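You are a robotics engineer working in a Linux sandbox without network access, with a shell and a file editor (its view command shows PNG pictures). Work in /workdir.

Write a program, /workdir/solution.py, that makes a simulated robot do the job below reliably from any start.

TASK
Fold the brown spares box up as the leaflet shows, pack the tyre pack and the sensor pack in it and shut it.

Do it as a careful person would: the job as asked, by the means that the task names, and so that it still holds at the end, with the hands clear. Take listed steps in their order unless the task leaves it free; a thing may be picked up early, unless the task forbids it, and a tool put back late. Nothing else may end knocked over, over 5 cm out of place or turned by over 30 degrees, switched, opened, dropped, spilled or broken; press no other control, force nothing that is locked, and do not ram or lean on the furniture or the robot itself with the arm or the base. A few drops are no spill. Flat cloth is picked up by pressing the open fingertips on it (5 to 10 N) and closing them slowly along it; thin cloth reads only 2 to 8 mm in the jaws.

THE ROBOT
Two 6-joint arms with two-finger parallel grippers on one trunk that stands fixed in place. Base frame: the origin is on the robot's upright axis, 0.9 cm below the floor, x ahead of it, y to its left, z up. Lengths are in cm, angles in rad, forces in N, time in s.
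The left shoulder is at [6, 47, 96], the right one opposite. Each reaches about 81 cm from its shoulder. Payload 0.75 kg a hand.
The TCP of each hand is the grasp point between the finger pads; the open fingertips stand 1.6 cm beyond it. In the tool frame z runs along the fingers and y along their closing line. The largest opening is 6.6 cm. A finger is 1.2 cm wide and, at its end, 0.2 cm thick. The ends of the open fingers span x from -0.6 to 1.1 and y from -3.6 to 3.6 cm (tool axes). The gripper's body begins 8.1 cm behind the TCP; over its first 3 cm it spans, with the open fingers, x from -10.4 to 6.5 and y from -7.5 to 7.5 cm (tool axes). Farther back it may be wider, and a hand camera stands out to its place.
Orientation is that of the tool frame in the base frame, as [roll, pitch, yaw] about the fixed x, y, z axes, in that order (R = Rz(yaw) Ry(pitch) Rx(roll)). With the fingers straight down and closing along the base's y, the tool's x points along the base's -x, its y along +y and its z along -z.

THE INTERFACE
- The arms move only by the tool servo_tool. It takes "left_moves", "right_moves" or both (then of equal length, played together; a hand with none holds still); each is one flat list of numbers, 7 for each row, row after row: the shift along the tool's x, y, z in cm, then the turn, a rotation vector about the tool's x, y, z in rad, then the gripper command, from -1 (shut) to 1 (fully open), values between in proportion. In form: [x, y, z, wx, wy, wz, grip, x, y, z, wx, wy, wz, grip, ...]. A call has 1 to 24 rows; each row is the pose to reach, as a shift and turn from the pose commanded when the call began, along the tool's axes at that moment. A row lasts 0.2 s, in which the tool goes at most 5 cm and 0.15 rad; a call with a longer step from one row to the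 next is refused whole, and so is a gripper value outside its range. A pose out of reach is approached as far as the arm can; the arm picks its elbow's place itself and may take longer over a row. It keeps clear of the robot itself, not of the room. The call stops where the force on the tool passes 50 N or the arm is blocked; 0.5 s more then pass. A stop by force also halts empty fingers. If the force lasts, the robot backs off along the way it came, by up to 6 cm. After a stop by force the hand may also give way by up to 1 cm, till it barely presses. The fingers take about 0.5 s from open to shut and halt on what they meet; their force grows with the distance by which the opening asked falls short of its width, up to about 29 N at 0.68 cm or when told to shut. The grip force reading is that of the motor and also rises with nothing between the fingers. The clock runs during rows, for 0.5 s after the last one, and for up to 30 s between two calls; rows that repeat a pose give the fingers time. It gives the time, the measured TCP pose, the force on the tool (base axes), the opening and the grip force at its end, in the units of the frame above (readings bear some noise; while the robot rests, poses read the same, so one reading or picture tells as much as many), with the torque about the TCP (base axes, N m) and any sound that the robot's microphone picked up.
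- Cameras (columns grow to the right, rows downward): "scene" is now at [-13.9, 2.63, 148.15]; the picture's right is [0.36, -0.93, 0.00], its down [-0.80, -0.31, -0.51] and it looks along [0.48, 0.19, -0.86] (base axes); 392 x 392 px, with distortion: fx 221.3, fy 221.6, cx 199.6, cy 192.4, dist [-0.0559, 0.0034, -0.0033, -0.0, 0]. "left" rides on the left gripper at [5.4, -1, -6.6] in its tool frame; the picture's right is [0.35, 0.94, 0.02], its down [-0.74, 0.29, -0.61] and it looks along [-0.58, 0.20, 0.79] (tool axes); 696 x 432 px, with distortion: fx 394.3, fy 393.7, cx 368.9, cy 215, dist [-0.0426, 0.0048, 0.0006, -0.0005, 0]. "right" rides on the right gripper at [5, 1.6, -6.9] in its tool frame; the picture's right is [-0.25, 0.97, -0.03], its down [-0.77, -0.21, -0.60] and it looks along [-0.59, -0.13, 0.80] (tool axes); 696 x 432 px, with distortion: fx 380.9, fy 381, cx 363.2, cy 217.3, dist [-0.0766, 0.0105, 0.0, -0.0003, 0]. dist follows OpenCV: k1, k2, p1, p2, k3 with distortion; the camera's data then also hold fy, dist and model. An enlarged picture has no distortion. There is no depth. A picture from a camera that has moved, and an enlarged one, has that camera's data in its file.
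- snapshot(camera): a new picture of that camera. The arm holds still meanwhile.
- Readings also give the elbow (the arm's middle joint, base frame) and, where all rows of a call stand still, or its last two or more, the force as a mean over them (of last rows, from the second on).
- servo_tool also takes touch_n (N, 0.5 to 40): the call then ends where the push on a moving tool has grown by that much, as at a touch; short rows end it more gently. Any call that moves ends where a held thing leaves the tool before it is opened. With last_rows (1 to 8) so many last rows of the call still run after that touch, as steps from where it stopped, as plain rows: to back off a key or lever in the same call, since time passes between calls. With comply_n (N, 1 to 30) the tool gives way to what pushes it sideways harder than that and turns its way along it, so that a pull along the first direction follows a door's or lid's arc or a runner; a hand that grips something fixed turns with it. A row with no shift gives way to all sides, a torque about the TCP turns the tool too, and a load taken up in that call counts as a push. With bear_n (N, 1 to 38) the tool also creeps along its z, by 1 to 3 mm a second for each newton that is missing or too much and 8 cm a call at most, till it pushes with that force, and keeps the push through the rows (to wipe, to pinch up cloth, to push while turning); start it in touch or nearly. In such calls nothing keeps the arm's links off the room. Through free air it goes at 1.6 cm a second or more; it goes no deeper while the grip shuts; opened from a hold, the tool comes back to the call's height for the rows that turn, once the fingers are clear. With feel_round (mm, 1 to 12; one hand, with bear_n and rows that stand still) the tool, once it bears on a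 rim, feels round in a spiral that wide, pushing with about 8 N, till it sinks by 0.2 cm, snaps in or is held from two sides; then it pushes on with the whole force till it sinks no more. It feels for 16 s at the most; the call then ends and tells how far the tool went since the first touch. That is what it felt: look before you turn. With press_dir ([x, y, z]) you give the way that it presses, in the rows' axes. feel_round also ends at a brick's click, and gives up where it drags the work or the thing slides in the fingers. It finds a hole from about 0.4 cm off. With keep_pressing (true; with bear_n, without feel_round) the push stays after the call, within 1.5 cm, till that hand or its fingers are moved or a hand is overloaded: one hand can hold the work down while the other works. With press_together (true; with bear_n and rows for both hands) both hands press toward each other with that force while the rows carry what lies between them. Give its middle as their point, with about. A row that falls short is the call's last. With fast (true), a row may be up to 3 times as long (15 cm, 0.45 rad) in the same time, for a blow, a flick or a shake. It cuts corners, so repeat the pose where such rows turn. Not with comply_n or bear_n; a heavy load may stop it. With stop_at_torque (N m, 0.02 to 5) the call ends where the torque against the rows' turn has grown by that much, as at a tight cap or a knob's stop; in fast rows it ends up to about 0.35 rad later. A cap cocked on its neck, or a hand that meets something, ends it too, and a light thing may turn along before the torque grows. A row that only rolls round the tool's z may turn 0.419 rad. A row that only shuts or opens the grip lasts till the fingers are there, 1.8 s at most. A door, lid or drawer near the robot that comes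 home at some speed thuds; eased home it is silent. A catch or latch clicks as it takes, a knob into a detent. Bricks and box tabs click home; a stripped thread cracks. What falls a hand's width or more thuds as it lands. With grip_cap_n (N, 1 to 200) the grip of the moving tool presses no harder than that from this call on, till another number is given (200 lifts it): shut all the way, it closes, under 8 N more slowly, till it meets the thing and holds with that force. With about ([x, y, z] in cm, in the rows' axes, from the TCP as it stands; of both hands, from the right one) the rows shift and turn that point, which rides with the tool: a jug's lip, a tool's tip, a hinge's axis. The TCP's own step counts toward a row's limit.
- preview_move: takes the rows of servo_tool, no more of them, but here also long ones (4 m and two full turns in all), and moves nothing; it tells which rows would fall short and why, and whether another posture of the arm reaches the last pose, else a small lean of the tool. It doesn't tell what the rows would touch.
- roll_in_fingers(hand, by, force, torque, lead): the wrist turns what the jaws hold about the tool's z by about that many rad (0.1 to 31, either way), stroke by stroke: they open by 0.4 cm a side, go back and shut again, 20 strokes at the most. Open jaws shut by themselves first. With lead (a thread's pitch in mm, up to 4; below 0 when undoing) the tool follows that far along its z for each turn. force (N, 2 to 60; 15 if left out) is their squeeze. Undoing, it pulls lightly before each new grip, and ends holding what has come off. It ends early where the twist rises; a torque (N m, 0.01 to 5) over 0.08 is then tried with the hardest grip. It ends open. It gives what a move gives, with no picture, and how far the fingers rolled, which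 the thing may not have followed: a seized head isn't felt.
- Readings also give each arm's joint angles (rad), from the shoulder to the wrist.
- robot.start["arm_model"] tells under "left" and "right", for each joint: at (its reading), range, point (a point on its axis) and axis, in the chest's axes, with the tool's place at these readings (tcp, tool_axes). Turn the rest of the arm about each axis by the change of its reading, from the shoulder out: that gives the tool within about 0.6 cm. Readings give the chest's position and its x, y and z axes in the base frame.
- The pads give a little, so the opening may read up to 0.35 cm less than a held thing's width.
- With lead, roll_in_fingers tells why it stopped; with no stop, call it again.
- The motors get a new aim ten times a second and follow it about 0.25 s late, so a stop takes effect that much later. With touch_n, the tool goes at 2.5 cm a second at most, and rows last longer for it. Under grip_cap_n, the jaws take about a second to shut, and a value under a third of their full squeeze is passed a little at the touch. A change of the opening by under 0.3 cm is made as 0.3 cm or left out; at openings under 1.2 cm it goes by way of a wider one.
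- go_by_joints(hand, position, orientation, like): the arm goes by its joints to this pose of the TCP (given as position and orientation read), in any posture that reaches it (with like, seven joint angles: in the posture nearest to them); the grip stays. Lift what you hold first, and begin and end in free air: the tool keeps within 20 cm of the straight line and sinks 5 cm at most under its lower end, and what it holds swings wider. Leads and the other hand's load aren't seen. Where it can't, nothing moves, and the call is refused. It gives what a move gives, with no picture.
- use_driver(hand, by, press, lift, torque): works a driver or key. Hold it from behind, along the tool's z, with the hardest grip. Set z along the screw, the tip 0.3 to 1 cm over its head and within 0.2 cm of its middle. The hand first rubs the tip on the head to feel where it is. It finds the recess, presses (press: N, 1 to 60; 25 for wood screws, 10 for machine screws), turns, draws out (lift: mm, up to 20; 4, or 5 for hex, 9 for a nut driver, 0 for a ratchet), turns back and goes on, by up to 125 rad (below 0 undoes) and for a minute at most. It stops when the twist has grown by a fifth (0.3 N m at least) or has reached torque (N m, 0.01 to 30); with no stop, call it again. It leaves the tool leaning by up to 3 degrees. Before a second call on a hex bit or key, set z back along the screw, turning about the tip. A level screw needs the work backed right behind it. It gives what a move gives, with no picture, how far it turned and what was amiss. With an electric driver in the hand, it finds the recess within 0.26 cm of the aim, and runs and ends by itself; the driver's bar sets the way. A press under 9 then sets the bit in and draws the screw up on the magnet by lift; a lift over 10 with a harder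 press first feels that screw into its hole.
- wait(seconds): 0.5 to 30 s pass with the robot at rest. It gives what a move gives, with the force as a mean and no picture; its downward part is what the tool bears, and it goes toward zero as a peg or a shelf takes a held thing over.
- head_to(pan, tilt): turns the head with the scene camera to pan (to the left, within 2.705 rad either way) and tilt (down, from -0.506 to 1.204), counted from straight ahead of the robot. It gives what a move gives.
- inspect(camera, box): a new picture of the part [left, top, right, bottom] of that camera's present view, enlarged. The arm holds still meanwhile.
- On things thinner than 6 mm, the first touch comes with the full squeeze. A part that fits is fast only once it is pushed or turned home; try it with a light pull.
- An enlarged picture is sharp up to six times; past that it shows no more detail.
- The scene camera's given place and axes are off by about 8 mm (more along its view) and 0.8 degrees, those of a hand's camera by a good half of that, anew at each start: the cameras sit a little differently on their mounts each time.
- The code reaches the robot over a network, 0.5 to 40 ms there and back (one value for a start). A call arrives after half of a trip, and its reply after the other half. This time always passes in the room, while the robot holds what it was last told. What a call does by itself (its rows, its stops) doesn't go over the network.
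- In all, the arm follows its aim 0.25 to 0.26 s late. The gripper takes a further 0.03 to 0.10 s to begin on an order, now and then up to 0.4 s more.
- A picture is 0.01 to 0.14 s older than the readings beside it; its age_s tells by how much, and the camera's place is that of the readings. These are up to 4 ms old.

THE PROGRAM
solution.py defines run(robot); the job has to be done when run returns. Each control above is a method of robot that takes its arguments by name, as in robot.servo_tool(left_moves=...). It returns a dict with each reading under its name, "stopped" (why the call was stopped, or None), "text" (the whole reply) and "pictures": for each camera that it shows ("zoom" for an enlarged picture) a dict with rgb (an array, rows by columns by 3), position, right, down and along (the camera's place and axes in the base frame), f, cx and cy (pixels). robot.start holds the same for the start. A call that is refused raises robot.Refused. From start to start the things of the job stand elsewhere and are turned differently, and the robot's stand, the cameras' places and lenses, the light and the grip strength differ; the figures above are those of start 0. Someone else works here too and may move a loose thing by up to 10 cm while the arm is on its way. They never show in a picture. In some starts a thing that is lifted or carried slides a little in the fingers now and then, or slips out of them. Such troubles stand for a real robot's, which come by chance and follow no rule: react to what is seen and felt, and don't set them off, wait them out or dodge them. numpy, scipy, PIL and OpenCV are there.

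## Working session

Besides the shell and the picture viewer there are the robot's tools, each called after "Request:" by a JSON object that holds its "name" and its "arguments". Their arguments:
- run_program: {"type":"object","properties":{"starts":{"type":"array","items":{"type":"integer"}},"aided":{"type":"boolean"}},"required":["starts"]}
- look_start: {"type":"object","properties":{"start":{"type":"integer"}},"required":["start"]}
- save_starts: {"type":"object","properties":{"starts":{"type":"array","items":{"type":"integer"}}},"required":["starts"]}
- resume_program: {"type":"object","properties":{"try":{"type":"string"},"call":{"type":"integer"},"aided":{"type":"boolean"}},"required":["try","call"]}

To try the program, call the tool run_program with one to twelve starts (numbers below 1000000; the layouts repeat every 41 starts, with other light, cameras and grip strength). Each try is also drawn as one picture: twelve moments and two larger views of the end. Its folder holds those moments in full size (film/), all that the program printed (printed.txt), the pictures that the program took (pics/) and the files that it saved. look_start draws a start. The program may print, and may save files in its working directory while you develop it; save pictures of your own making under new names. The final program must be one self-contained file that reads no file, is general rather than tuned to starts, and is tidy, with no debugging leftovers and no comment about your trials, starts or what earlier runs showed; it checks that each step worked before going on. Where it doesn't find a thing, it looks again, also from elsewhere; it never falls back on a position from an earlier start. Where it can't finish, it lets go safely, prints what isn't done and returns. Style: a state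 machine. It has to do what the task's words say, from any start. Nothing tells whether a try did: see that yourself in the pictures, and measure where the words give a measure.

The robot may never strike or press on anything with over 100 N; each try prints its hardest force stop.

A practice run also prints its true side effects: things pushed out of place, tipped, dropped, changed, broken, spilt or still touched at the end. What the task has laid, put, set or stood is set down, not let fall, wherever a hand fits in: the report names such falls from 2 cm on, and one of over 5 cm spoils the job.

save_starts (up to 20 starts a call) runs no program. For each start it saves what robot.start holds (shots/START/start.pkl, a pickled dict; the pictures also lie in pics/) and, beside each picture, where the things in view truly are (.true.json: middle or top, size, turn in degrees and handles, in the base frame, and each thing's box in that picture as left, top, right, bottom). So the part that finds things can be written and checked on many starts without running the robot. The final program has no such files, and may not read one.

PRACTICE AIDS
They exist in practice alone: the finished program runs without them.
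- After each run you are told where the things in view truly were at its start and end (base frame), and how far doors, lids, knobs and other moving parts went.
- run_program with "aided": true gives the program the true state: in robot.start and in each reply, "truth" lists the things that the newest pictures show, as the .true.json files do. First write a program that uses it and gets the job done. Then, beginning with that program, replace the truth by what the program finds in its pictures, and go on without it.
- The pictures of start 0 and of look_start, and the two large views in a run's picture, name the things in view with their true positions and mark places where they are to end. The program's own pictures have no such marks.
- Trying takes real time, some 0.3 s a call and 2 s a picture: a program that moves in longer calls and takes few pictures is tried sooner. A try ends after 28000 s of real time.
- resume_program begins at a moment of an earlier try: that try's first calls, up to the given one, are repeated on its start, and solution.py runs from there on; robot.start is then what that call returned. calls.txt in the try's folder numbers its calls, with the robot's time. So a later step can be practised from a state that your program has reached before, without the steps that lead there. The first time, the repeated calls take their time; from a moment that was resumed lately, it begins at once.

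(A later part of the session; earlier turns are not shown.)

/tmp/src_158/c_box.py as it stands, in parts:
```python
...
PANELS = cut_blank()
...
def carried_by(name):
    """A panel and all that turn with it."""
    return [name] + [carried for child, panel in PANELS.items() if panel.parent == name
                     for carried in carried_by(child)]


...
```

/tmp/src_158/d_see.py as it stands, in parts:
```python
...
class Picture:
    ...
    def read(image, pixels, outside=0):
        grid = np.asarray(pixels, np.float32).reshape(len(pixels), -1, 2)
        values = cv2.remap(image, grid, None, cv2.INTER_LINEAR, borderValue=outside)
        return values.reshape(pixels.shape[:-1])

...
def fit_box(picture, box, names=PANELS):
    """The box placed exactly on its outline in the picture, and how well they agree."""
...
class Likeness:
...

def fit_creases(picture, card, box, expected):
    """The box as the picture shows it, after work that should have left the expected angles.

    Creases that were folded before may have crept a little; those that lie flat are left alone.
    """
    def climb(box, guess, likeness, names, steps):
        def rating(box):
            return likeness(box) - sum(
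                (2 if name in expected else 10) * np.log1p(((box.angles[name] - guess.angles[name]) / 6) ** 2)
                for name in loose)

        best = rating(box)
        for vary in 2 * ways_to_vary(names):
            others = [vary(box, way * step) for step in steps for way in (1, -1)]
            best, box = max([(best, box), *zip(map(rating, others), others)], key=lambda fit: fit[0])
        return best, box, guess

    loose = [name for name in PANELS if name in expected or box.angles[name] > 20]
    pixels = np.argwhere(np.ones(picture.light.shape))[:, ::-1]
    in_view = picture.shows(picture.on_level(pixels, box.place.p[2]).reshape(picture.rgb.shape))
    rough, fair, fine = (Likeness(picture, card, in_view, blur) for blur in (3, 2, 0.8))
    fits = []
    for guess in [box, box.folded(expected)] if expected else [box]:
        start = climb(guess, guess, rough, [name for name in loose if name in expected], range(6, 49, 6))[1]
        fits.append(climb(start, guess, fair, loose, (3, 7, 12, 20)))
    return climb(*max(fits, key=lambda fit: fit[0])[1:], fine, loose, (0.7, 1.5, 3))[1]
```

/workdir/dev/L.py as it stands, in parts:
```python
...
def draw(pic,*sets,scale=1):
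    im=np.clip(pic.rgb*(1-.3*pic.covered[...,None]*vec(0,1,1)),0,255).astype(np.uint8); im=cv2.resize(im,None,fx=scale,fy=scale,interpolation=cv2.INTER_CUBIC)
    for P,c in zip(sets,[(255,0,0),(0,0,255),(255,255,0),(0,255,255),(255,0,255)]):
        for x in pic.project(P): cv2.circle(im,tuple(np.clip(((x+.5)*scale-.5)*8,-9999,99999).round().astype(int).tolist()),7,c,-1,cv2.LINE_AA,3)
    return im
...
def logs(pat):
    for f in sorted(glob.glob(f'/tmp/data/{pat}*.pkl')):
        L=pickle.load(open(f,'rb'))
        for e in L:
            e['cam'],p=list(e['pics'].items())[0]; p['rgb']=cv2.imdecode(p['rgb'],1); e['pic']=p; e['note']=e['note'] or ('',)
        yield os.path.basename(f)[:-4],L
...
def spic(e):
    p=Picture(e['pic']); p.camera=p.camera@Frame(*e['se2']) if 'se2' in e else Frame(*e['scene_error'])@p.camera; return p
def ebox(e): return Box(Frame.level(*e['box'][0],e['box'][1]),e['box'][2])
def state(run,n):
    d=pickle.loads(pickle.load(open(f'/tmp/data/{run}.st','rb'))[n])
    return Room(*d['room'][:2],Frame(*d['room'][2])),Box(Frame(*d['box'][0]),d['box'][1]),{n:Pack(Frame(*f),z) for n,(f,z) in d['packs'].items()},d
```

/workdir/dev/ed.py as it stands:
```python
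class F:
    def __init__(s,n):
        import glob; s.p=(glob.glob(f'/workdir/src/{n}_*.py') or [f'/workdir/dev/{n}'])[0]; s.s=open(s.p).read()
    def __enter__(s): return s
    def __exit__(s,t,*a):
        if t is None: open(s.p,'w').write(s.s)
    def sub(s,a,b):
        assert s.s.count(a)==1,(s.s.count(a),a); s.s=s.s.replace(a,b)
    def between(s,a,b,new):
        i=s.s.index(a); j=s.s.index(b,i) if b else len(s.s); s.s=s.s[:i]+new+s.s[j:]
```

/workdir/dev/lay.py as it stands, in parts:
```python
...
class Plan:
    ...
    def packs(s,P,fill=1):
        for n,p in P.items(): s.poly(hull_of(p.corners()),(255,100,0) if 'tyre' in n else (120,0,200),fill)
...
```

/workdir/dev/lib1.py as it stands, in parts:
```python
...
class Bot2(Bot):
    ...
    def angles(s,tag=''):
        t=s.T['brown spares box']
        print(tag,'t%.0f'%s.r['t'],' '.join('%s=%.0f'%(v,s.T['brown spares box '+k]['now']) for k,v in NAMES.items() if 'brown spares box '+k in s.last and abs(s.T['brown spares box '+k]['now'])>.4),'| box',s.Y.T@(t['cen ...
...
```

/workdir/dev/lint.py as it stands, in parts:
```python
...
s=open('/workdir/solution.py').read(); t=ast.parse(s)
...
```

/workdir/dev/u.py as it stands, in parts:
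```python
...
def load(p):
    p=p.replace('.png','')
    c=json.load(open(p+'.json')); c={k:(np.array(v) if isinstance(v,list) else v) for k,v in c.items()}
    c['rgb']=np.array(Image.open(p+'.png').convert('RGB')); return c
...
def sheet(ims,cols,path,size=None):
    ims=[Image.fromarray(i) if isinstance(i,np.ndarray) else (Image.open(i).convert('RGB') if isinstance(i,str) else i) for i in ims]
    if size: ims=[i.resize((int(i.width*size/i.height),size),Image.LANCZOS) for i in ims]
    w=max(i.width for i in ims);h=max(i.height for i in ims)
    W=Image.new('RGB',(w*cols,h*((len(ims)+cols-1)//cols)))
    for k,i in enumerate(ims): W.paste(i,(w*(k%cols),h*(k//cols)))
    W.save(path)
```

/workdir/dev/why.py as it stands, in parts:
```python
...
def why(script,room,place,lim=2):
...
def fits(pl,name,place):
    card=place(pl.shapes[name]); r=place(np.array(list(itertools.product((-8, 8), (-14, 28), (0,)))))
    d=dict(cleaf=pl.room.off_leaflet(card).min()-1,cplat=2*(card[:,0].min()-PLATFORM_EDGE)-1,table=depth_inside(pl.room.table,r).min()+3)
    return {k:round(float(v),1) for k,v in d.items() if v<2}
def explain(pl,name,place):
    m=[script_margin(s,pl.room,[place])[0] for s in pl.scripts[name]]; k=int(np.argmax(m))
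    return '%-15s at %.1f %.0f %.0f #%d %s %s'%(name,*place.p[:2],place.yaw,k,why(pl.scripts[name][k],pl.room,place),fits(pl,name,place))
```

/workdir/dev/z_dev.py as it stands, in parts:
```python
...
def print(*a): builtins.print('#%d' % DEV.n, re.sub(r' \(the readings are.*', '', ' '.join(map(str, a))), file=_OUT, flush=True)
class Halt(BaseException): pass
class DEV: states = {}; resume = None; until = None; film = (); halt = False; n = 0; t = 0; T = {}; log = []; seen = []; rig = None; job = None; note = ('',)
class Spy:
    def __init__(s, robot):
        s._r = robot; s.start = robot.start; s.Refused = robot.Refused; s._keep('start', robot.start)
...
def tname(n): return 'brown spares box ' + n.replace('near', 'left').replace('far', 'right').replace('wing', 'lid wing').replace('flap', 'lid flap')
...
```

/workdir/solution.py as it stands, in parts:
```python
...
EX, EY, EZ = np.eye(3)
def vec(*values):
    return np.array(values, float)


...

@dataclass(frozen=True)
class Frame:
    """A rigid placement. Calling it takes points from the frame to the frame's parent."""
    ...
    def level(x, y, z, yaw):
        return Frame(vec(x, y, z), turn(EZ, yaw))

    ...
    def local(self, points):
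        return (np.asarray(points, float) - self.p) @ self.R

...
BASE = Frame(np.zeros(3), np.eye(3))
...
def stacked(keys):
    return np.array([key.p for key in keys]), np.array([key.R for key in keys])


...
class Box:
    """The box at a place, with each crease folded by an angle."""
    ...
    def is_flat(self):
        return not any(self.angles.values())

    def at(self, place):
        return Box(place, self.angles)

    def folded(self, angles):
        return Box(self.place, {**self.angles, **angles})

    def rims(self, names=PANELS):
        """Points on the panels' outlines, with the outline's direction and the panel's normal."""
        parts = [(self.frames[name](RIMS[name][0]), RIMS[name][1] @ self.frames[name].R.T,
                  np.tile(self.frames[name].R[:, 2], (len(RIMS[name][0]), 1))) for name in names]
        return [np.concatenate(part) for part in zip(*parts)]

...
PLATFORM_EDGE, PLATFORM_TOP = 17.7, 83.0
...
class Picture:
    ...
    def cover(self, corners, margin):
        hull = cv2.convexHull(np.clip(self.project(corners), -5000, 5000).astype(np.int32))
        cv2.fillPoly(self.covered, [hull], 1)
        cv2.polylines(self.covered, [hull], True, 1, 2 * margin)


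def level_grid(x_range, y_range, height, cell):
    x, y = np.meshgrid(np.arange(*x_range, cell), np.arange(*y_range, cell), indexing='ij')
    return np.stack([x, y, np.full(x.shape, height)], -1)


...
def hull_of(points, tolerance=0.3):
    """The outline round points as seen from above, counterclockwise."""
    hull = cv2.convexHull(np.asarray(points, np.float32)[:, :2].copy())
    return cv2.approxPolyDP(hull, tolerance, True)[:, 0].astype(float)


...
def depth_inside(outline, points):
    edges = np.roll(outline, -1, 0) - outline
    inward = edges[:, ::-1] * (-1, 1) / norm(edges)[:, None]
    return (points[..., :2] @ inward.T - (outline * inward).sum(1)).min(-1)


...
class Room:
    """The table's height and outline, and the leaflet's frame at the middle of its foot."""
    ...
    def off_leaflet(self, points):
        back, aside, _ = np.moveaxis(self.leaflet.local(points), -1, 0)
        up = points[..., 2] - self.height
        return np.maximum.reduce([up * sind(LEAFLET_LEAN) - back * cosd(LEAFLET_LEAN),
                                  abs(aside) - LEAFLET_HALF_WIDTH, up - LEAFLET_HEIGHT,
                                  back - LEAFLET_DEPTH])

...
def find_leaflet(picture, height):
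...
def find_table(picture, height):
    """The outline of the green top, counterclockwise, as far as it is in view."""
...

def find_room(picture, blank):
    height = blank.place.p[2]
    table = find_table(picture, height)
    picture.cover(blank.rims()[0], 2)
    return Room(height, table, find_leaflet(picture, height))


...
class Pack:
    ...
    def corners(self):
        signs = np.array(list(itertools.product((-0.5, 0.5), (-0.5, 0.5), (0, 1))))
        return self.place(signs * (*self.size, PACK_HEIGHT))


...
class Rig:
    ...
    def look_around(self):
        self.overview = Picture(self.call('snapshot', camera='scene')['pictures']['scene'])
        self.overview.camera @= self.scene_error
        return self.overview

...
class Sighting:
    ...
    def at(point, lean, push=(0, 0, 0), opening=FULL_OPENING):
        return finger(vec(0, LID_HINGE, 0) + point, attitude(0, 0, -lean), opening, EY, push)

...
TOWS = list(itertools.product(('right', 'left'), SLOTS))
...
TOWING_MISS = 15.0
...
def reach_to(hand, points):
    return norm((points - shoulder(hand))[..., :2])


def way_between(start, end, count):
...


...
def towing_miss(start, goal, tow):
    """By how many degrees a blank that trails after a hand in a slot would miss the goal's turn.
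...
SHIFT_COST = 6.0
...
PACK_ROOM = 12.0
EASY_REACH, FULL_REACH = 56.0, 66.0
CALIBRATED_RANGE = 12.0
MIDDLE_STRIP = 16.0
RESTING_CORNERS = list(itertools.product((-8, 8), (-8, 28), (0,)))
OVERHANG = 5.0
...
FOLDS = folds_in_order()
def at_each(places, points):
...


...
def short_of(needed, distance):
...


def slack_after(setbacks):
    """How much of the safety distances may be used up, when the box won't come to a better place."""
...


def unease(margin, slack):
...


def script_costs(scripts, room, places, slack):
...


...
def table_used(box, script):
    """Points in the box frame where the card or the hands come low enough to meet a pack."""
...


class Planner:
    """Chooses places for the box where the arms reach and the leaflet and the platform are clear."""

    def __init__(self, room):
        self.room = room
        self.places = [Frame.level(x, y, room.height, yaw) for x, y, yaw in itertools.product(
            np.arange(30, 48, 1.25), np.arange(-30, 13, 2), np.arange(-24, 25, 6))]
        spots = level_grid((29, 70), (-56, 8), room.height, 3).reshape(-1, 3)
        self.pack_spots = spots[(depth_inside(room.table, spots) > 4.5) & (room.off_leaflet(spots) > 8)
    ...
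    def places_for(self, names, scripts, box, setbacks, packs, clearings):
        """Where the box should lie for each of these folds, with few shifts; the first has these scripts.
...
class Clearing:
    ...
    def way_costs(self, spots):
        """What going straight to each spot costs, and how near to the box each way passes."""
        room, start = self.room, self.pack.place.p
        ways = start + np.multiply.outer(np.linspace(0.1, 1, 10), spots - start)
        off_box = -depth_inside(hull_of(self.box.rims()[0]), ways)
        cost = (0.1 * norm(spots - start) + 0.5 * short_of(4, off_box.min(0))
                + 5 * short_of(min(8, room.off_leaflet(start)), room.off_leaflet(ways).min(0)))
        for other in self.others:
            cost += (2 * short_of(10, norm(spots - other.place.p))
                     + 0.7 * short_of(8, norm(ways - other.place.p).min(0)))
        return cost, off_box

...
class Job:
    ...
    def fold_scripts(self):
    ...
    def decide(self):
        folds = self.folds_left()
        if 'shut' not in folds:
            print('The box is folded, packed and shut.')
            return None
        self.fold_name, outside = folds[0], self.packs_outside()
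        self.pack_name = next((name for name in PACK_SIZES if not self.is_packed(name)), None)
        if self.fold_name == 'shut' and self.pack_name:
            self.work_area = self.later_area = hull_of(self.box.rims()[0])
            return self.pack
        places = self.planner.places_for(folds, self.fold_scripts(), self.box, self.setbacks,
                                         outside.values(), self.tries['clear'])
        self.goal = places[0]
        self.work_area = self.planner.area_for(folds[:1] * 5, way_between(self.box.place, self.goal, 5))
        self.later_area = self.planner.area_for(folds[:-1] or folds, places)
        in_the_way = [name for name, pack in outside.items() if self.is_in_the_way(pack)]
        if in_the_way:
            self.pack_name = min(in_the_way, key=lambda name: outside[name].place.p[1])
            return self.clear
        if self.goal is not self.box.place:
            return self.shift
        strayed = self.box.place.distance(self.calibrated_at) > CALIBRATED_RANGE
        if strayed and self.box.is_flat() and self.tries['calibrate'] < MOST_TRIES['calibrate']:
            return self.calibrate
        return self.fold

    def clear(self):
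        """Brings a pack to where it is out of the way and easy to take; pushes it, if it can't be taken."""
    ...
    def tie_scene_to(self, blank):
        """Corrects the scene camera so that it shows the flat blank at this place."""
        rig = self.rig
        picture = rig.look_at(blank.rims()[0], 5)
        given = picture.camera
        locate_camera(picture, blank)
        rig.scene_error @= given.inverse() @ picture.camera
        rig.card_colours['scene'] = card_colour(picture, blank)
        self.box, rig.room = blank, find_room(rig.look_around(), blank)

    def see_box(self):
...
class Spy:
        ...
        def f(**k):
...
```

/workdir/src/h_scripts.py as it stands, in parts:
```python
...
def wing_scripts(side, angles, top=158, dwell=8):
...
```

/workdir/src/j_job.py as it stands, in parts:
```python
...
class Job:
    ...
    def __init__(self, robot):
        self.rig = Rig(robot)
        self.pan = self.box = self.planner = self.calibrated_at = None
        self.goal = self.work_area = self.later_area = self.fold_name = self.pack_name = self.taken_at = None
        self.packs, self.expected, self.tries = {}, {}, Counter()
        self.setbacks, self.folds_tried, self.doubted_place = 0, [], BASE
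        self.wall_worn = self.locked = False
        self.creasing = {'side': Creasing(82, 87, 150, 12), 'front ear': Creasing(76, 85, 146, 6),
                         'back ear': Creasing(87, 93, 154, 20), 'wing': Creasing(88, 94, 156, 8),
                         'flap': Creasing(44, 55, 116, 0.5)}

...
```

View /tmp/a.png

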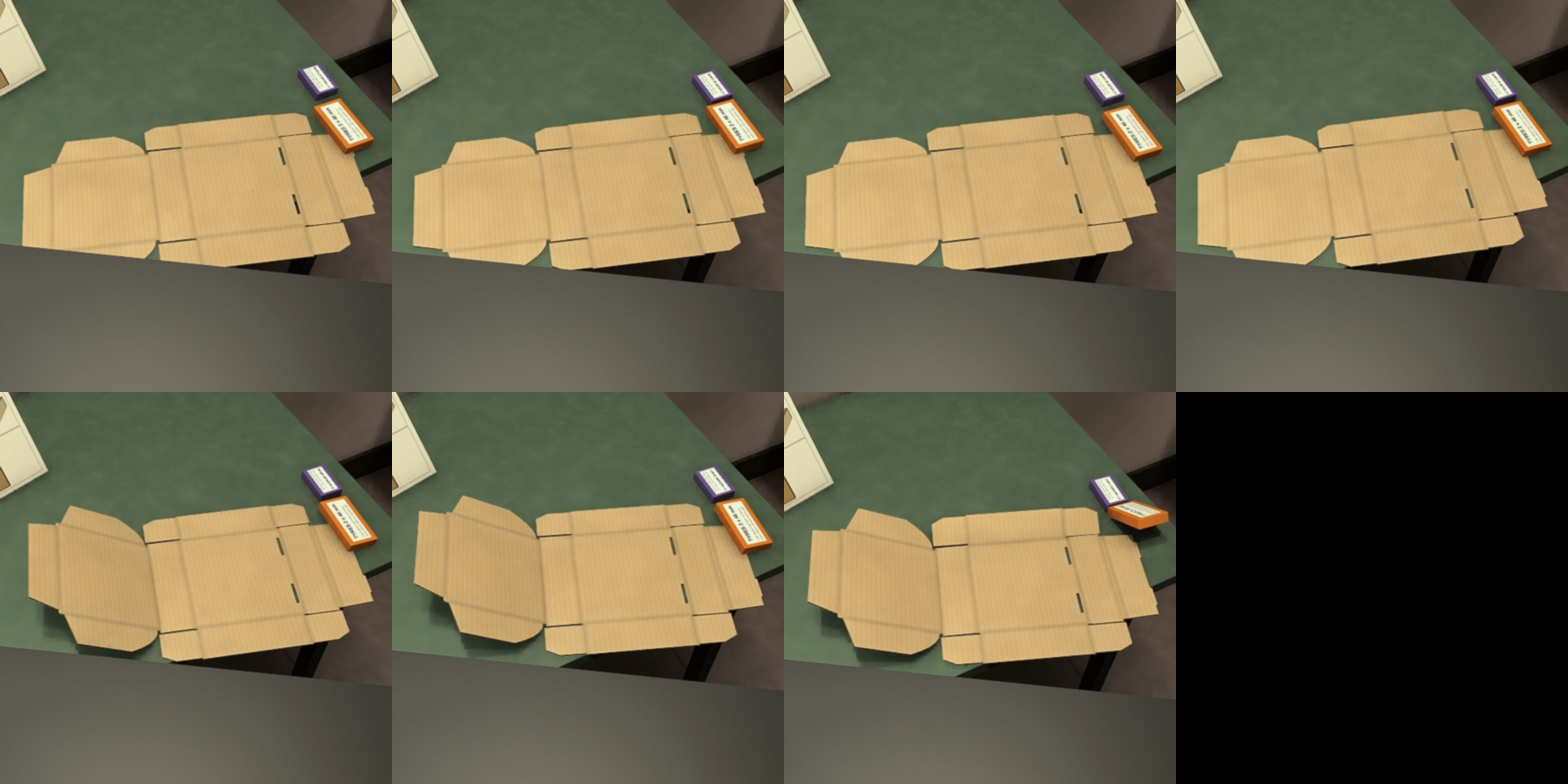

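```bash
cd /workdir && cat > /tmp/e.py <<'E'
import sys; sys.path.insert(0,'dev')
from ed import F
with F('e') as f:
    f.between("def find_room(","@dataclass(frozen=True)\nclass Pack",'''def find_room(picture, blank, *table_seen_before):
    height = blank.place.p[2]
    table = hull_of(np.concatenate([find_table(picture, height), *table_seen_before]))
    picture.cover(blank.rims()[0], 2)
    return Room(height, table, find_leaflet(picture, height))


''')
with F('i') as f:
    f.between("class Planner:","@dataclass\nclass Clearing",'''class Needs:
    """What a fold of this box needs: room for one of the scripts and for the card, and a free area."""

    def __init__(self, fold, scripts, box):
        box = box.at(BASE)
        self.scripts = scripts
        self.card = np.r_[[fold.swing], box.rims()[0], box.folded(fold.leaves).rims()[0]][::8]
        self.area = hull_of(table_used(box, scripts[0]))

    def gaps(self, places, points):
        """How far points on the table lie outside the area, with the box at each of the places."""
        origins, turns = stacked(places)
        return -depth_inside(self.area, (points - origins[:, None]) @ turns)


def area_for(plan):
    """The outline on the table round these pairs of a fold's needs and the box's place."""
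    return hull_of(np.concatenate([place(np.pad(needs.area, ((0, 0), (0, 1)))) for needs, place in plan]))


class Planner:
    """Chooses places for the box where the arms reach and the leaflet and the platform are clear."""

    def __init__(self, room):
        self.room = room
        self.places = [Frame.level(x, y, room.height, yaw) for x, y, yaw in itertools.product(
            np.arange(30, 48, 1.25), np.arange(-30, 13, 2), np.arange(-24, 25, 6))]
        spots = level_grid((29, 70), (-56, 8), room.height, 3).reshape(-1, 3)
        self.pack_spots = spots[(depth_inside(room.table, spots) > 4.5) & (room.off_leaflet(spots) > 8)
                                & (reach_to('right', spots) < FULL_REACH)]
        self.usual_needs, box = {}, Box(BASE)
        for name, fold in FOLDS.items():
            self.usual_needs[name] = Needs(fold, list(fold.scripts(box.angles)), box)
            box = box.folded(fold.leaves)
        self.usual_costs = {needs: self.cost(needs, self.places) for needs in self.usual_needs.values()}

    def cost(self, needs, places, slack=0.0):
        room, card = self.room, at_each(places, needs.card)
        fits = np.min([room.off_leaflet(card).min(1) - 1, 2 * (card[..., 0].min(1) - PLATFORM_EDGE) - 1,
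                       depth_inside(room.table, at_each(places, RESTING_CORNERS)).min(1) + OVERHANG], 0)
        return (script_costs(needs.scripts, room, places, slack).min(0) + unease(fits, slack)
                + self.crowding(needs, places) + 0.15 * short_of(abs(stacked(places)[0][:, 1]), MIDDLE_STRIP))

    def crowding(self, needs, places):
        """What it costs that a fold leaves little of the table for the packs."""
        front = at_each(places, [needs.card[:, 1].min() * EY])[:, 0]
        return (20 * np.exp(-np.interp(needs.gaps(places, self.pack_spots), (4, 7), (0, 0.4)).sum(1))
                + 0.1 * short_of(PACK_ROOM, depth_inside(self.room.table, front)))

    def plan(self, first, later_folds, box, setbacks, packs, clearings):
        """Pairs the needs of the next fold and of the later ones with places for the box, with few shifts.

        The more often packs had to be cleared away, the more the box keeps off them instead.
        """
        all_needs = [first, *map(self.usual_needs.get, later_folds)]
        places, totals = self.places + [box.place], [np.zeros(1)]
        for needs in reversed(all_needs):
            cost = (self.cost(needs, places, slack_after(setbacks)) if needs is first else
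                    np.r_[self.usual_costs[needs], self.cost(needs, [box.place])])
            for pack in packs:
                gap = needs.gaps(places, pack.corners()).min(1)
                cost += 2 * max(clearings - 2, 0) * np.clip(0.5 - gap, 0, 3)
            totals.insert(0, cost + np.minimum(totals[0], totals[0].min() + SHIFT_COST))
        total = totals[0]
        total[:-1] += SHIFT_COST + setbacks ** 2 / 2 + 0.03 * vec(*map(box.place.distance, self.places))
        if box.is_flat():
            off_best = vec(*map(self.places[total[:-1].argmin()].distance, places))
            total += 0.5 * short_of(off_best, CALIBRATED_RANGE - 4)
            total[:-1] += [0.1 * min(TOWING_MISS, *(towing_miss(box.place, place, tow) for tow in TOWS)) ** 2
                           for place in self.places]
        chosen = [next(index for index in np.argsort(total) if self.can_slide(box, places[index]))]
        for total in totals[1:-1]:
            chosen.append(chosen[-1] if total[chosen[-1]] < total.min() + SHIFT_COST else total.argmin())
        return [(needs, places[index]) for needs, index in zip(all_needs, chosen)]

    def can_slide(self, box, goal):
        shape = box.place.local(box.rims()[0][::4])
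        gaps = [self.room.off_leaflet(place(shape)).min() for place in way_between(box.place, goal, 8)]
        return min(gaps) >= min(gaps[0], np.clip(gaps[-1], 0.5, 2)) - 0.1


''')
with F('j') as f:
    f.between("        places = self.planner.places_for(","        in_the_way =","""        needs = Needs(FOLDS[self.fold_name], self.fold_scripts(), self.box)
        plan = self.planner.plan(needs, folds[1:], self.box, self.setbacks, outside.values(),
                                 self.tries['clear'])
        self.goal = plan[0][1]
        self.work_area = area_for((needs, place) for place in way_between(self.box.place, self.goal, 5))
        self.later_area = area_for(plan[:-1] or plan)
""")
    f.sub("""        self.box, rig.room = blank, find_room(rig.look_around(), blank)
""","""        table_seen = [rig.room.table] if self.planner else []
        self.box, rig.room = blank, find_room(rig.look_around(), blank, *table_seen)
""")
with F('i') as f:
    f.sub("""        for other in self.others:
            cost += ((cost.min(0)""","""        cost += 10 * short_of(0.7, -depth_inside(hull_of(self.box.rims()[0]), corners).max(-1))
        for other in self.others:
            cost += ((cost.min(0)""")
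with F('why.py') as f:
    f.s=f.s.replace("pl.shapes[name]","pl.usual_needs[name].card").replace("pl.scripts[name]","pl.usual_needs[name].scripts")
E
python3 /tmp/e.py; dev/mk; python3 dev/lint.py; awk 'length>110' solution.py; ls dev; cat dev/pat; cat dev/wt.py
```

```text
unused arg roll_scripts angles
unused arg lock_scripts angles
unused arg back_wall_scripts angles
unused arg shut_scripts angles
2574 lines; >110: [] 110
['# How far each soft joint gives: per N m of weight, per N m of push, and to its own friction.', "# Outer corners of the gripper's body and the wrist, in tool axes from the fingertips.", '# Glare bleaches the card, so what is very bright counts as warm, too.', "# Summed over an area, this gives the drop in warmth across the area's outline.", '# -- what is known', '# -- states', '# -- parts of the states', '# -- checks within scripts']
L.py
a0.py
a1.py
a2.py
a3.py
a4.py
a5.py
a6.py
c1.py
ca.py
cv.py
e1.py
e2.py
e3.py
ed.py
f
fit0.py
lay.py
leaf.py
lib0.py
lib1.py
lib2.py
lint.py
mk
o
o2
p1.py
p2.py
pat
pk.py
plat.pkl
pp.py
q
r.py
r_full.py
rooms.pkl
rs
s1.py
s2.py
s3.py
s4.py
s5.py
s6.py
sim.py
st.py
t1.py
t2.py
t3.py
t4.py
t5.py
u.py
v.py
why.py
wt.py
x1.py
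x2.py
x3.py
x4.py
x5.py
x6.py
x7.py
x8.py
z
z_dev.py
#!/usr/bin/env python3
# pat glob [from]: call patterns of plain runs
import re,sys,glob
for d in sorted(glob.glob('/workdir/runs/'+sys.argv[1]+'*')):
    L=[l.split() for l in open(d+'/calls.txt') if l[0].isdigit()]
    m={'servo_tool':'s','go_by_joints':'g','inspect':'i','snapshot':'p','wait':'w','head_to':'h'}; o=''
    for l in L:
        c=m[l[3]]
        if c=='g' and o[-2:]=='ii': o+=' %s:'%l[0]
        o+=c
    o=re.sub(r's{4,}',lambda m:'S%d'%len(m[0]),o).split()
    k=[i for i,x in enumerate(o) if re.search(r'gssgiS[123]\d',x)]
    print(d.split('/')[-1], *(o[k[0]:k[-1]+3] if k and len(sys.argv)<3 else o))
import pickle,glob,sys
for f in sorted(glob.glob('/tmp/data/%s*.pkl'%sys.argv[1])):
    L=pickle.load(open(f,'rb')); last=None; o=[]
    for e in L:
        n='brown spares box wall top'
        if n in e['seen']:
            a=e['T'][n]['now']
            if a>70 and (last is None or abs(a-last)>1): o.append('%s:%s=%.0f'%(e['note'][1] if len(e['note'])>1 else '',e['note'][0][:5],a)); last=a
    print(f[-16:-4],' | '.join(o))
```

```bash
cd /workdir && cat dev/ca.py dev/cv.py | head -70; sed -n 1,150p src/d_see.py
```

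```text
import sys; sys.path.insert(0,'/workdir/dev')
from L import *
for name,Lg in logs(sys.argv[1]):
  o=[]; S=[]; t0=time.time()
  for e in Lg:
    if e['n']>80: break
    if e['cam'] in('left','right') and e['note'][0]=='calibrate':
        rig=fake(e,True)
        if rig.is_parked(e['cam']): o.append('|'); continue
        b=ebox(e); lf=rig.look_from; P=[]
        def look(h): r=lf(h); P.append(r[0]); return r
        rig.look_from=look
        try: S.append(sight_blank(rig,e['cam'],b))
        except Trouble: pass
        a=P[0].agreement; o.append('%.0f'%(100*a) if a<.9 else '.'); last=e
  err,pl,mis=adjust(S,b.place)
  print(name[-7:],' '.join(o).replace('. ','.'),np.sort(mis)[-3:],tp(last).change_to(pl)[[0,1,2,5]],'%.0fs'%(time.time()-t0),flush=True)
  if len(sys.argv)>2:
    while mis.max()>2.5:
        print(mis.round(1)); del S[mis.argmax()]; err,pl,mis=adjust(S,b.place)
    print(mis.round(1))
import sys; sys.path.insert(0,'/workdir/dev')
from L import *
ims=[]
for name,Lg in logs(sys.argv[1]):
  for e in Lg:
    if e['cam'] in('left','right') and e['n'] in eval(sys.argv[2]):
        rig=fake(e,True); p,m=rig.look_from(e['cam']); b=ebox(e); c0=p.camera
        P0=c0.local(b.place(TOP_EDGES[0]))
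        try: a=locate_camera(p,b)[0]
        except Trouble: a=0
        im=draw(p,p.camera(P0),b.place(TOP_EDGES[0])); cv2.putText(im,'%d %.2f'%(e['n'],a),(5,25),0,.8,(255,255,0),2); ims.append(cv2.resize(im,None,fx=.72,fy=.72,interpolation=cv2.INTER_AREA)); print(e['n'],round(a,2),c0.change_to(p.camera))
sheet(ims,3,'/tmp/a.png')
# ---------------------------------------------------------------- seeing

PLATFORM_EDGE, PLATFORM_TOP = 17.7, 83.0
CAMERA_DOUBT = vec(0.8, 0.8, 1.3, 0.8, 0.8, 0.8)


class Picture:
    """A picture with its lens and its camera's frame (x right, y down, z ahead)."""

    def __init__(self, data):
        axes = np.stack([data['right'], data['down'], data['along']], 1)
        self.camera = Frame(vec(*data['position']), rotation(rotvec(axes)))
        self.focal = vec(data['f'], data.get('fy', data['f']))
        self.centre = vec(data['cx'], data['cy'])
        self.distortion = vec(*data.get('dist', np.zeros(5)))
        self.rgb = cv2.GaussianBlur(np.asarray(data['rgb'], np.float32), (0, 0), 0.7)
        red, green, blue = np.moveaxis(np.log(self.rgb + 6), -1, 0)
        self.redness, self.blueness, self.light = red - green, blue - green, (red + green) / 2
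        # Glare bleaches the card, so what is very bright counts as warm, too.
        glare = np.clip((self.rgb[..., 1] - 195) / 40, 0, 1)
        self.warmth = self.redness - 0.35 * self.blueness + 0.15 * glare
        self.covered = np.zeros(red.shape, np.float32)

    def project(self, points, camera=None):
        local = (camera or self.camera).local(points)
        flat = local[..., :2] / np.maximum(local[..., 2:], 0.5)
        k1, k2, p1, p2, _ = self.distortion
        x, y = np.moveaxis(np.clip(flat, -1.4, 1.4), -1, 0)
        r2 = np.minimum(x * x + y * y, 2)
        skew = np.stack([2 * p1 * x * y + p2 * (r2 + 2 * x * x),
                         p1 * (r2 + 2 * y * y) + 2 * p2 * x * y], -1)
        return (flat * (1 + k1 * r2 + k2 * r2 * r2)[..., None] + skew) * self.focal + self.centre

    def edge_axes(self, points, out):
        """For points on edges: their pixels, and unit steps along the edges and out across them."""
        pixels, directions = self.project(points), np.cross(out, points - self.camera.p)
        along = self.project(points + 0.05 * directions / norm(directions)[:, None]) - pixels
        along /= norm(along)[:, None] + 1e-9
        normals = along[:, ::-1] * (1, -1)
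        outward = (normals * (self.project(points + 0.05 * out) - pixels)).sum(1)
        return pixels, along, normals * np.sign(outward)[:, None]

    def on_level(self, pixels, height):
        """The points at this height that the pixels show."""
        flat = (np.asarray(pixels, float) - self.centre) / self.focal
        flat = cv2.undistortPoints(flat.reshape(-1, 1, 2), np.eye(3), self.distortion)[:, 0]
        rays = np.c_[flat, np.ones(len(flat))] @ self.camera.R.T
        return self.camera.p + rays * (height - self.camera.p[2]) / rays[:, 2:]

    @staticmethod
    def read(image, pixels, outside=0):
        grid = np.asarray(pixels, np.float32).reshape(len(pixels), -1, 2)
        values = cv2.remap(image, grid, None, cv2.INTER_LINEAR, borderValue=outside)
        return values.reshape(pixels.shape[:-1])

    def shows(self, points):
        """Whether points are in the picture, and hidden by neither the platform nor the fingers."""
        eye = self.camera.p
        part = (PLATFORM_TOP - points[..., 2]) / max(eye[2] - points[..., 2].max(), 1)
        behind = points[..., 0] + np.minimum(part * (eye[0] - points[..., 0]), 0) < PLATFORM_EDGE + 1
        return ~behind & (self.read(self.covered, self.project(points), outside=1) < 0.01)

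    def cover(self, corners, margin):
        hull = cv2.convexHull(np.clip(self.project(corners), -5000, 5000).astype(np.int32))
        cv2.fillPoly(self.covered, [hull], 1)
        cv2.polylines(self.covered, [hull], True, 1, 2 * margin)


def level_grid(x_range, y_range, height, cell):
    x, y = np.meshgrid(np.arange(*x_range, cell), np.arange(*y_range, cell), indexing='ij')
    return np.stack([x, y, np.full(x.shape, height)], -1)


def disc(radius):
    return cv2.getStructuringElement(cv2.MORPH_ELLIPSE, (2 * radius + 1,) * 2)


def search_place(picture, image, outline_at, place, reach, swing, cell=0.4):
    """The place, within a reach and a swing, where the image drops most across an outline."""
    x, y, z = place.p
    eye, radius = picture.camera.p, 46
    span = reach + radius
    grid = level_grid((x - span, x + span), (y - span, y + span), z, cell)
    seen = cv2.erode(picture.shows(grid).astype(np.uint8), disc(3))
    plan = cv2.GaussianBlur(picture.read(image, picture.project(grid)), (0, 0), 1.2)
    slope = np.stack(np.gradient(plan), -1) * seen[..., None]
    slope = cv2.GaussianBlur(slope / (norm(slope)[..., None] + 0.03), (0, 0), 1).astype(np.float32)
    size, matches = int(2 * radius / cell), []
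    for yaw in place.yaw + np.arange(-swing, swing + 1, 2):
        points, out = outline_at(Frame.level(x, y, z, yaw))
        rays = np.stack([points, points + 0.2 * out]) - eye
        on, off = (eye + rays * (z - eye[2]) / rays[..., 2:])[..., :2]
        cells = np.clip(np.round((on - (x, y) + radius) / cell).astype(int), 0, size - 1)
        stencil = np.zeros((size, size, 2), np.float32)
        np.add.at(stencil, tuple(cells.T), (on - off) / norm(on - off)[:, None] / len(on))
        _, score, _, (j, i) = cv2.minMaxLoc(cv2.matchTemplate(slope, stencil, cv2.TM_CCORR))
        matches.append((score, x + i * cell - reach, y + j * cell - reach, z, yaw))
    return Frame.level(*max(matches)[1:])


def search_box(picture, box, reach, swing, names=PANELS):
    return box.at(search_place(picture, picture.warmth,
                               lambda place: box.at(place).silhouette(picture.camera.p, names),
                               box.place, reach, swing))


class Edges:
    """Where a picture shows the card to end, within some pixels of where its edges should be.

    A step in warmth marks an edge, as does a big step in `image` close by. `image` tells its exact place.
    """

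    def __init__(self, picture, image, points, out, within):
        seen = picture.shows(points)
        points, out = points[seen], out[seen]
        if len(points) < 30:
            raise Trouble('too little of the box is in view')
        pixels, along, normals = picture.edge_axes(points, out)
        steps = np.arange(-within - 2, within + 2.1, 0.5)
        lines = pixels[:, None] + normals[:, None] * steps[:, None]

        def drop_in(values, span):
            return np.mean([picture.read(values, lines + (aside * along - span * normals)[:, None])
                            - picture.read(values, lines + (aside * along + span * normals)[:, None])
                            for aside in (-1.5, 0, 1.5)], 0)

        drop, rows = drop_in(image, 1.25), np.arange(len(points))
        marked = np.maximum(drop_in(picture.warmth, 2.5), drop_in(picture.warmth, 6)) > 0.07
        marked |= (drop > 0.15) & (within <= 10)
        peak = 1 + (drop * marked * (1 - 0.4 * abs(steps) / within))[:, 1:-1].argmax(1)
        before, top, after = (drop[rows, peak + k] for k in (-1, 0, 1))
        offsets = steps[peak] + np.clip((before - after) / (before - 2 * top + after - 1e-9), -1, 1) / 4
        found = marked[rows, peak] & (top > 0.05)
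        self.picture, self.expected = picture, len(points)
        self.points, self.normals = points[found], normals[found]
        self.pixels = (pixels + normals * offsets[:, None])[found]

    def misses(self, camera):
        return ((self.picture.project(self.points, camera) - self.pixels) * self.normals).sum(1)

    def agreement(self, camera):
        """The share of the expected edges that were found where they belong."""
        return (abs(self.misses(camera)) < 1.5).sum() / self.expected


def fit_box(picture, box, names=PANELS):
    """The box placed exactly on its outline in the picture, and how well they agree."""
    for within in (8, 4, 3):
        edges = Edges(picture, picture.warmth, *box.silhouette(picture.camera.p, names), within)
        place = box.place
```

```bash
cd /workdir && ls /tmp/data/*.pkl | sed 's/.*\///; s/_.*//' | sort | uniq -c | tail -32 | tr '\n' ' '; cat > dev/mirror.py <<'E'
# for the far wing and far side: ratings of the true angle and of its mirror image
import sys; sys.path.insert(0,'/workdir/dev')
from L import *
src=open('/workdir/src/d_see.py').read(); src=src[src.index('def fit_creases'):].replace("    return climb(*max(fits","    FITS[:]=fits\n    return climb(*max(fits"); FITS=[]; exec(src)
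def one(f):
    out=[]
    for name,L in logs(os.path.basename(f)[:-4]):
        if name!=os.path.basename(f)[:-4]: continue
        for e in L:
            if e['note'][0]=='see_box' and e['cam']=='zoom' and e['note'][1] in eval(sys.argv[2]) and e['note'][3] and 'cc' in e and e['T']:
                ex=e['note'][3]; p=spic(e); b=ebox(e); doubt={c for n in ex for c in carried_by(n)}; sure=[n for n in PANELS if n not in doubt]
                try: l=fit_box(p,b.folded(ex),sure)[0]
                except Trouble: continue
                r=fit_creases(p,e['cc']['scene'],b.at(l.place),ex); n=e['note'][1].removesuffix(' lift'); t=e['T'].get(tname(n),{}).get('now',np.nan)
                out.append('%s %d %s before %.0f true %.0f got %.0f | %s | at %.0f %.0f %.0f'%(name,e['n'],e['note'][1],b.angles[n],t,r.angles[n],' '.join('%.0f:%.0f'%(x[1].angles[n],x[0]-FITS[0][0]) for x in FITS),*b.place.p[:2],b.place.yaw))
    return out
from multiprocessing import Pool
with Pool(2) as P:
    for o in P.imap(one,sorted(f for pat in sys.argv[1].split() for f in glob.glob('/tmp/data/%s*.pkl'%pat))):
        for l in o: print(l,flush=True)
E
OMP_NUM_THREADS=1 python3 dev/mirror.py "15[4-9] 161" "['far wing']"
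```

```text
      1 128      10 129       1 130       1 131       1 132       1 133       1 134       1 135       1 136       1 137       1 138       1 139       1 140       1 141       1 142       1 143       8 144       1 145       1 146       1 147       1 148       1 149       1 150       1 151       1 152       1 153       1 154       1 155      10 156      10 157       2 159       8 161 156_start165 521 far wing before 18 true 98 got 98 | -18:0 97:15 | at 40 -7 1
156_start166 550 far wing before 19 true 95 got 96 | -17:0 94:18 | at 39 -8 11
156_start167 461 far wing before 20 true 101 got 104 | -19:0 103:20 | at 39 -6 -6
156_start168 502 far wing before 19 true 99 got 100 | -14:0 100:9 | at 42 -12 5
156_start177 532 far wing before 19 true 97 got 97 | -14:0 97:9 | at 41 -12 5
156_start179 490 far wing before 20 true 99 got 99 | -19:0 100:22 | at 39 -6 -5
156_start181 492 far wing before 20 true 99 got 99 | -19:0 98:22 | at 39 -7 -6
156_start183 522 far wing before 24 true 97 got 96 | -14:0 100:15 | at 40 -8 11
156_start184 512 far wing before 21 true 101 got 102 | -15:0 103:14 | at 43 -10 -1
156_start185 479 far wing before 22 true 100 got 102 | -18:0 103:9 | at 40 -8 0
157_start170 555 far wing before 7 true 99 got 99 | -17:0 100:11 | at 40 -8 6
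157_start171 585 far wing before 23 true 95 got 96 | -16:0 97:11 | at 39 -8 12
157_start173 453 far wing before 20 true 97 got 96 | -16:0 97:21 | at 40 -2 11
157_start175 493 far wing before 23 true 99 got 100 | -16:0 100:7 | at 42 -8 5
157_start178 567 far wing before 17 true 98 got 99 | -22:0 101:12 | at 38 -8 0
157_start188 520 far wing before 20 true 98 got 98 | -16:0 100:23 | at 39 -6 -7
157_start189 604 far wing before 19 true 100 got 102 | -17:0 103:12 | at 42 -8 7
157_start190 533 far wing before 20 true 100 got 101 | -19:0 103:31 | at 39 -6 -7
157_start191 540 far wing before 10 true 101 got 101 | -17:0 103:3 | at 42 -12 3
157_start218 494 far wing before 17 true 99 got 100 | -19:0 100:15 | at 40 -8 -1
161_start110 551 far wing before 17 true 100 got 101 | -25:0 100:28 | at 37 -12 12
161_start111 990 far wing before 16 true 101 got -15 | -17:0 100:-0 | at 42 -3 12
161_start137 621 far wing before 18 true 101 got 100 | -18:0 103:26 | at 40 -11 13
161_start174 522 far wing before 20 true 98 got 98 | -16:0 100:17 | at 39 -9 12
161_start59 478 far wing before 20 true 99 got 99 | -13:0 100:21 | at 40 -9 -1
161_start69 629 far wing before 14 true 101 got 103 | -22:0 103:29 | at 37 -15 12
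161_start70 635 far wing before 16 true 101 got 99 | -17:0 100:3 | at 43 -2 7
```

```bash
cd /workdir && cat > /tmp/e.py <<'E'
import sys; sys.path.insert(0,'dev')
from ed import F
with F('d') as f:
    f.between('    Creases that were folded before may have crept','        best = rating(box)','''    Creases that were folded before may have crept a little; those that lie flat are left alone.
    A panel bent the wrong way can have the outline of one that stands, but is far less likely.
    """
    wrong_below = {name: min(box.angles[name], 0) - 3 for name in expected if expected[name] > 0}

    def climb(box, guess, likeness, names, steps):
        def rating(box):
            surprise = sum(
                (2 if name in expected else 10) * np.log1p(((box.angles[name] - guess.angles[name]) / 6) ** 2)
                for name in loose)
            wrong_way = sum(max(limit - box.angles[name], 0) for name, limit in wrong_below.items())
            return likeness(box) - surprise - min(wrong_way, 15)

''')
E
python3 /tmp/e.py; OMP_NUM_THREADS=1 python3 dev/mirror.py "157 161" "['far wing','far side','near wing','near side']" | sort -k3,4 -s | cut -d' ' -f1,3- | cut -c10-
```

```text
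170 far side before 29 true 86 got 87 | -4:0 87:51 | at 39 -14 5
171 far side before 38 true 85 got 85 | 86:0 87:10 | at 42 -12 5
173 far side before 32 true 84 got 86 | 2:0 87:37 | at 42 -10 -1
175 far side before 31 true 84 got 88 | -2:0 90:39 | at 42 -8 6
178 far side before 28 true 83 got 87 | -5:0 87:43 | at 38 -14 5
188 far side before 32 true 84 got 86 | 2:0 87:35 | at 45 -4 -5
189 far side before 34 true 84 got 87 | 88:0 87:9 | at 42 -12 5
190 far side before 32 true 84 got 86 | 86:0 87:11 | at 43 -10 -0
191 far side before 31 true 86 got 88 | -2:0 90:44 | at 42 -12 4
218 far side before 28 true 85 got 87 | -5:0 87:38 | at 40 -8 -1
110 far side before 28 true 87 got 88 | -14:0 90:61 | at 35 -16 6
111 far side before 33 true 86 got 86 | 87:0 87:13 | at 40 8 12
137 far side before 28 true 84 got 86 | -5:0 87:54 | at 36 -14 6
174 far side before 32 true 84 got 86 | 86:0 87:9 | at 39 -10 12
59 far side before 29 true 84 got 87 | -1:0 87:38 | at 40 -9 1
69 far side before 25 true 87 got 90 | -14:0 90:62 | at 34 -16 6
70 far side before 26 true 84 got 87 | -4:0 87:33 | at 40 8 11
170 far wing before 7 true 99 got 99 | -14:0 100:28 | at 40 -8 6
171 far wing before 23 true 95 got 96 | -16:0 97:23 | at 39 -8 12
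173 far wing before 20 true 97 got 96 | -13:0 97:23 | at 40 -2 11
175 far wing before 23 true 99 got 100 | -16:0 100:20 | at 42 -8 5
178 far wing before 17 true 98 got 99 | -22:0 101:27 | at 38 -8 0
188 far wing before 20 true 98 got 98 | -16:0 100:36 | at 39 -6 -7
189 far wing before 19 true 100 got 102 | -17:0 103:26 | at 42 -8 7
190 far wing before 20 true 100 got 101 | -19:0 103:46 | at 39 -6 -7
191 far wing before 10 true 101 got 101 | -17:0 103:17 | at 42 -12 3
218 far wing before 17 true 99 got 100 | -19:0 100:30 | at 40 -8 -1
110 far wing before 17 true 100 got 101 | -20:0 100:41 | at 37 -12 12
111 far wing before 16 true 101 got 100 | -14:0 100:13 | at 42 -3 12
137 far wing before 18 true 101 got 100 | -15:0 103:33 | at 40 -11 13
174 far wing before 20 true 98 got 98 | -16:0 100:30 | at 39 -9 12
59 far wing before 20 true 99 got 99 | -13:0 100:31 | at 40 -9 -1
69 far wing before 14 true 101 got 103 | -22:0 103:44 | at 37 -15 12
70 far wing before 16 true 101 got 99 | -14:0 100:15 | at 43 -2 7
170 near side before 19 true 88 got 86 | 85:0 84:10 | at 39 -8 5
171 near side before 26 true 87 got 86 | 86:0 87:12 | at 42 -12 5
173 near side before 24 true 87 got 85 | 84:0 84:12 | at 42 -10 -1
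175 near side before 25 true 85 got 82 | 82:0 81:10 | at 42 -8 5
178 near side before 26 true 90 got 88 | 89:0 87:13 | at 40 -10 12
188 near side before 23 true 87 got 85 | 86:0 84:13 | at 44 -4 -6
189 near side before 28 true 87 got 85 | 85:0 84:11 | at 42 -12 4
189 near side before 81 true 88 got 86 | 84:0 84:-2 | at 42 -12 5
190 near side before 28 true 87 got 86 | 85:0 84:11 | at 43 -10 -2
191 near side before 22 true 86 got 84 | 85:0 84:13 | at 42 -12 4
218 near side before 27 true 87 got 86 | 84:0 84:12 | at 40 -8 -1
110 near side before 28 true 86 got 85 | 85:0 84:13 | at 37 -12 12
111 near side before 25 true 86 got 85 | 85:0 84:12 | at 40 8 12
137 near side before 27 true 89 got 88 | 88:0 87:10 | at 40 -10 12
174 near side before 26 true 87 got 86 | 86:0 87:12 | at 39 -10 11
59 near side before 27 true 87 got 86 | 84:0 84:11 | at 40 -9 -1
69 near side before 28 true 87 got 85 | 85:0 87:13 | at 36 -10 6
70 near side before 28 true 87 got 85 | 85:0 84:11 | at 39 8 16
170 near wing before 32 true 95 got 96 | 96:0 97:9 | at 40 -8 6
171 near wing before 10 true 17 got 13 | 12:0 10:-6 | at 42 -12 5
171 near wing before 33 true 97 got 98 | 99:0 97:12 | at 40 -16 -1
173 near wing before 14 true 95 got 96 | 95:0 97:16 | at 43 -9 0
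175 near wing before 15 true 94 got 95 | 93:0 94:10 | at 42 -8 5
178 near wing before 15 true 99 got 97 | 99:0 97:13 | at 38 -8 0
188 near wing before 10 true 93 got 93 | 91:0 91:16 | at 39 -6 -7
189 near wing before 18 true 96 got 96 | 95:0 97:16 | at 42 -8 7
190 near wing before 15 true 94 got 95 | 93:0 94:15 | at 39 -6 -6
191 near wing before 32 true 94 got 95 | 95:0 94:12 | at 42 -12 3
218 near wing before 12 true 96 got 96 | 96:0 97:17 | at 40 -8 -1
110 near wing before 12 true 94 got 96 | 99:0 97:16 | at 38 -10 0
137 near wing before 12 true 55 got 52 | 51:0 49:-0 | at 37 -8 -6
137 near wing before 51 true 91 got 92 | 90:0 91:10 | at 37 -8 -7
174 near wing before 14 true 82 got 82 | 83:0 82:9 | at 39 -8 -0
174 near wing before 84 true 101 got 103 | 102:0 103:-1 | at 39 -8 -1
59 near wing before 13 true 89 got 90 | 88:0 88:3 | at 40 -9 0
69 near wing before 11 true 91 got 91 | 89:0 91:12 | at 33 -16 -13
70 near wing before 17 true 92 got 93 | 92:0 94:12 | at 44 -10 11
```

```bash
cd /workdir && sed -i "s/'wing': Creasing(88, 94, 156, 8)/'wing': Creasing(88, 98, 156, 8)/" src/j_job.py; grep -A9 "> far wing" runs/161_start137/out.txt | cut -c1-200; grep -A9 "> far wing" runs/161_start174/out.txt | cut -c1-200; cat > /tmp/t.py <<'E'
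import sys; sys.path.insert(0,'dev')
from why import *
ims=[]
for run in ('161_start137','161_start174','161_start69','161_start110','161_start59','157_start171'):
  for name,L in logs(run):
    S=sorted(pickle.load(open(f'/tmp/data/{run}.st','rb')))
    for e in L:
        if e['note'][:2]==('see_box','near wing') and e['note'][3]:
            n=max(k for k in S if k<e['n']); room,box,P,d=state(run,n); c=d['creasing']['wing']
            sc=list(wing_scripts('near',box.angles,c['top'],c['dwell'])); k=script_costs(sc,room,[box.place],0).argmin()
            print(run,n,c,'variant',k,why(sc[k],room,box.place),'lid',box.angles['lid'],'->',e['T'][tname('near wing')]['now'])
            if '137' in run or '174' in run: ims.append(draw(spic(e)))
sheet(ims,4,'/tmp/a.png')
E
OMP_NUM_THREADS=1 python3 /tmp/t.py
```

```text
#609 WT=79(91) IW=98(88) > far wing
#626 nB=87 fW=100 LID=16 > near back ear
#644 nB=92 at 40.4 -10.5 12 > shift 36 -8 -6
#656 at 36.6 -8.0 -6 > near wing
#657 refused right [-0.15 -0.34  2.13  0.08  1.32 -0.07] [ 0.9   0.85  1.03 -2.79 -0.78  2.68]
#675 nW=51(55) BW=-4 LID=9 at 36.7 -8.2 -7 > near wing
#692 nW=91 LID=4 > shift 35 -12 6
#704 at 35.0 -11.8 6 > lid
#724 LID=32 > back wall lift
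#742 BW=28 LID=27 > flap
#510 WT=80(90) IW=98(89) > far wing
#527 fW=98 LID=14 > near back ear
#545 nB=92 > shift 39 -8 0
#555 at 39.0 -8.1 -0 > near wing
#572 nW=84 LID=6 at 39.1 -8.4 -1 > near wing
#589 nW=102 > shift 35 -6 6
#601 at 35.2 -5.9 6 > lid
#617 FL=-1 LID=36(32) > back wall lift
#634 BW=32 LID=28 > flap
#655 FL=66(56) BW=13 LID=32(29) > back wall
161_start137 656 {'least': 88, 'aim': 94, 'top': np.float64(147.42857142857142), 'dwell': np.float64(8.0)} variant 0 {'l.plat@2/31': 1.7} lid 16.4 -> 54.9
161_start137 675 {'least': 88, 'aim': 94, 'top': np.float64(147.42857142857142), 'dwell': np.float64(8.0)} variant 0 {} lid 9.15 -> 91.2
161_start174 555 {'least': 88, 'aim': 94, 'top': np.float64(150.57142857142858), 'dwell': np.float64(8.0)} variant 0 {'l.plat@2/31': 1.3, 'r.lim1@5/34': 1.0} lid 13.524999999999999 -> 82.4
161_start174 572 {'least': 88, 'aim': 94, 'top': np.float64(165.57142857142858), 'dwell': np.float64(8.0)} variant 1 {} lid 5.525 -> 100.9
161_start69 646 {'least': 88, 'aim': 94, 'top': np.float64(144.0), 'dwell': np.float64(8.0)} variant 4 {} lid 13.754999999999999 -> 91.1
161_start110 584 {'least': 88, 'aim': 94, 'top': np.float64(147.42857142857142), 'dwell': np.float64(8.0)} variant 4 {'l.plat@2/31': 0.7} lid 14.45 -> 94.2
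161_start59 483 {'least': 88, 'aim': 94, 'top': np.float64(148.42857142857144), 'dwell': np.float64(8.0)} variant 1 {} lid 6.51 -> 89.3
157_start171 482 {'least': 88, 'aim': 94, 'top': 156, 'dwell': 8} variant 0 {'l.plat@2/31': 1.9, 'l.wrist@2/31': 1.8} lid 24.300000000000004 -> 17.0
157_start171 544 {'least': 88, 'aim': 94, 'top': 156, 'dwell': 8} variant 0 {} lid 33.8 -> 96.6
```

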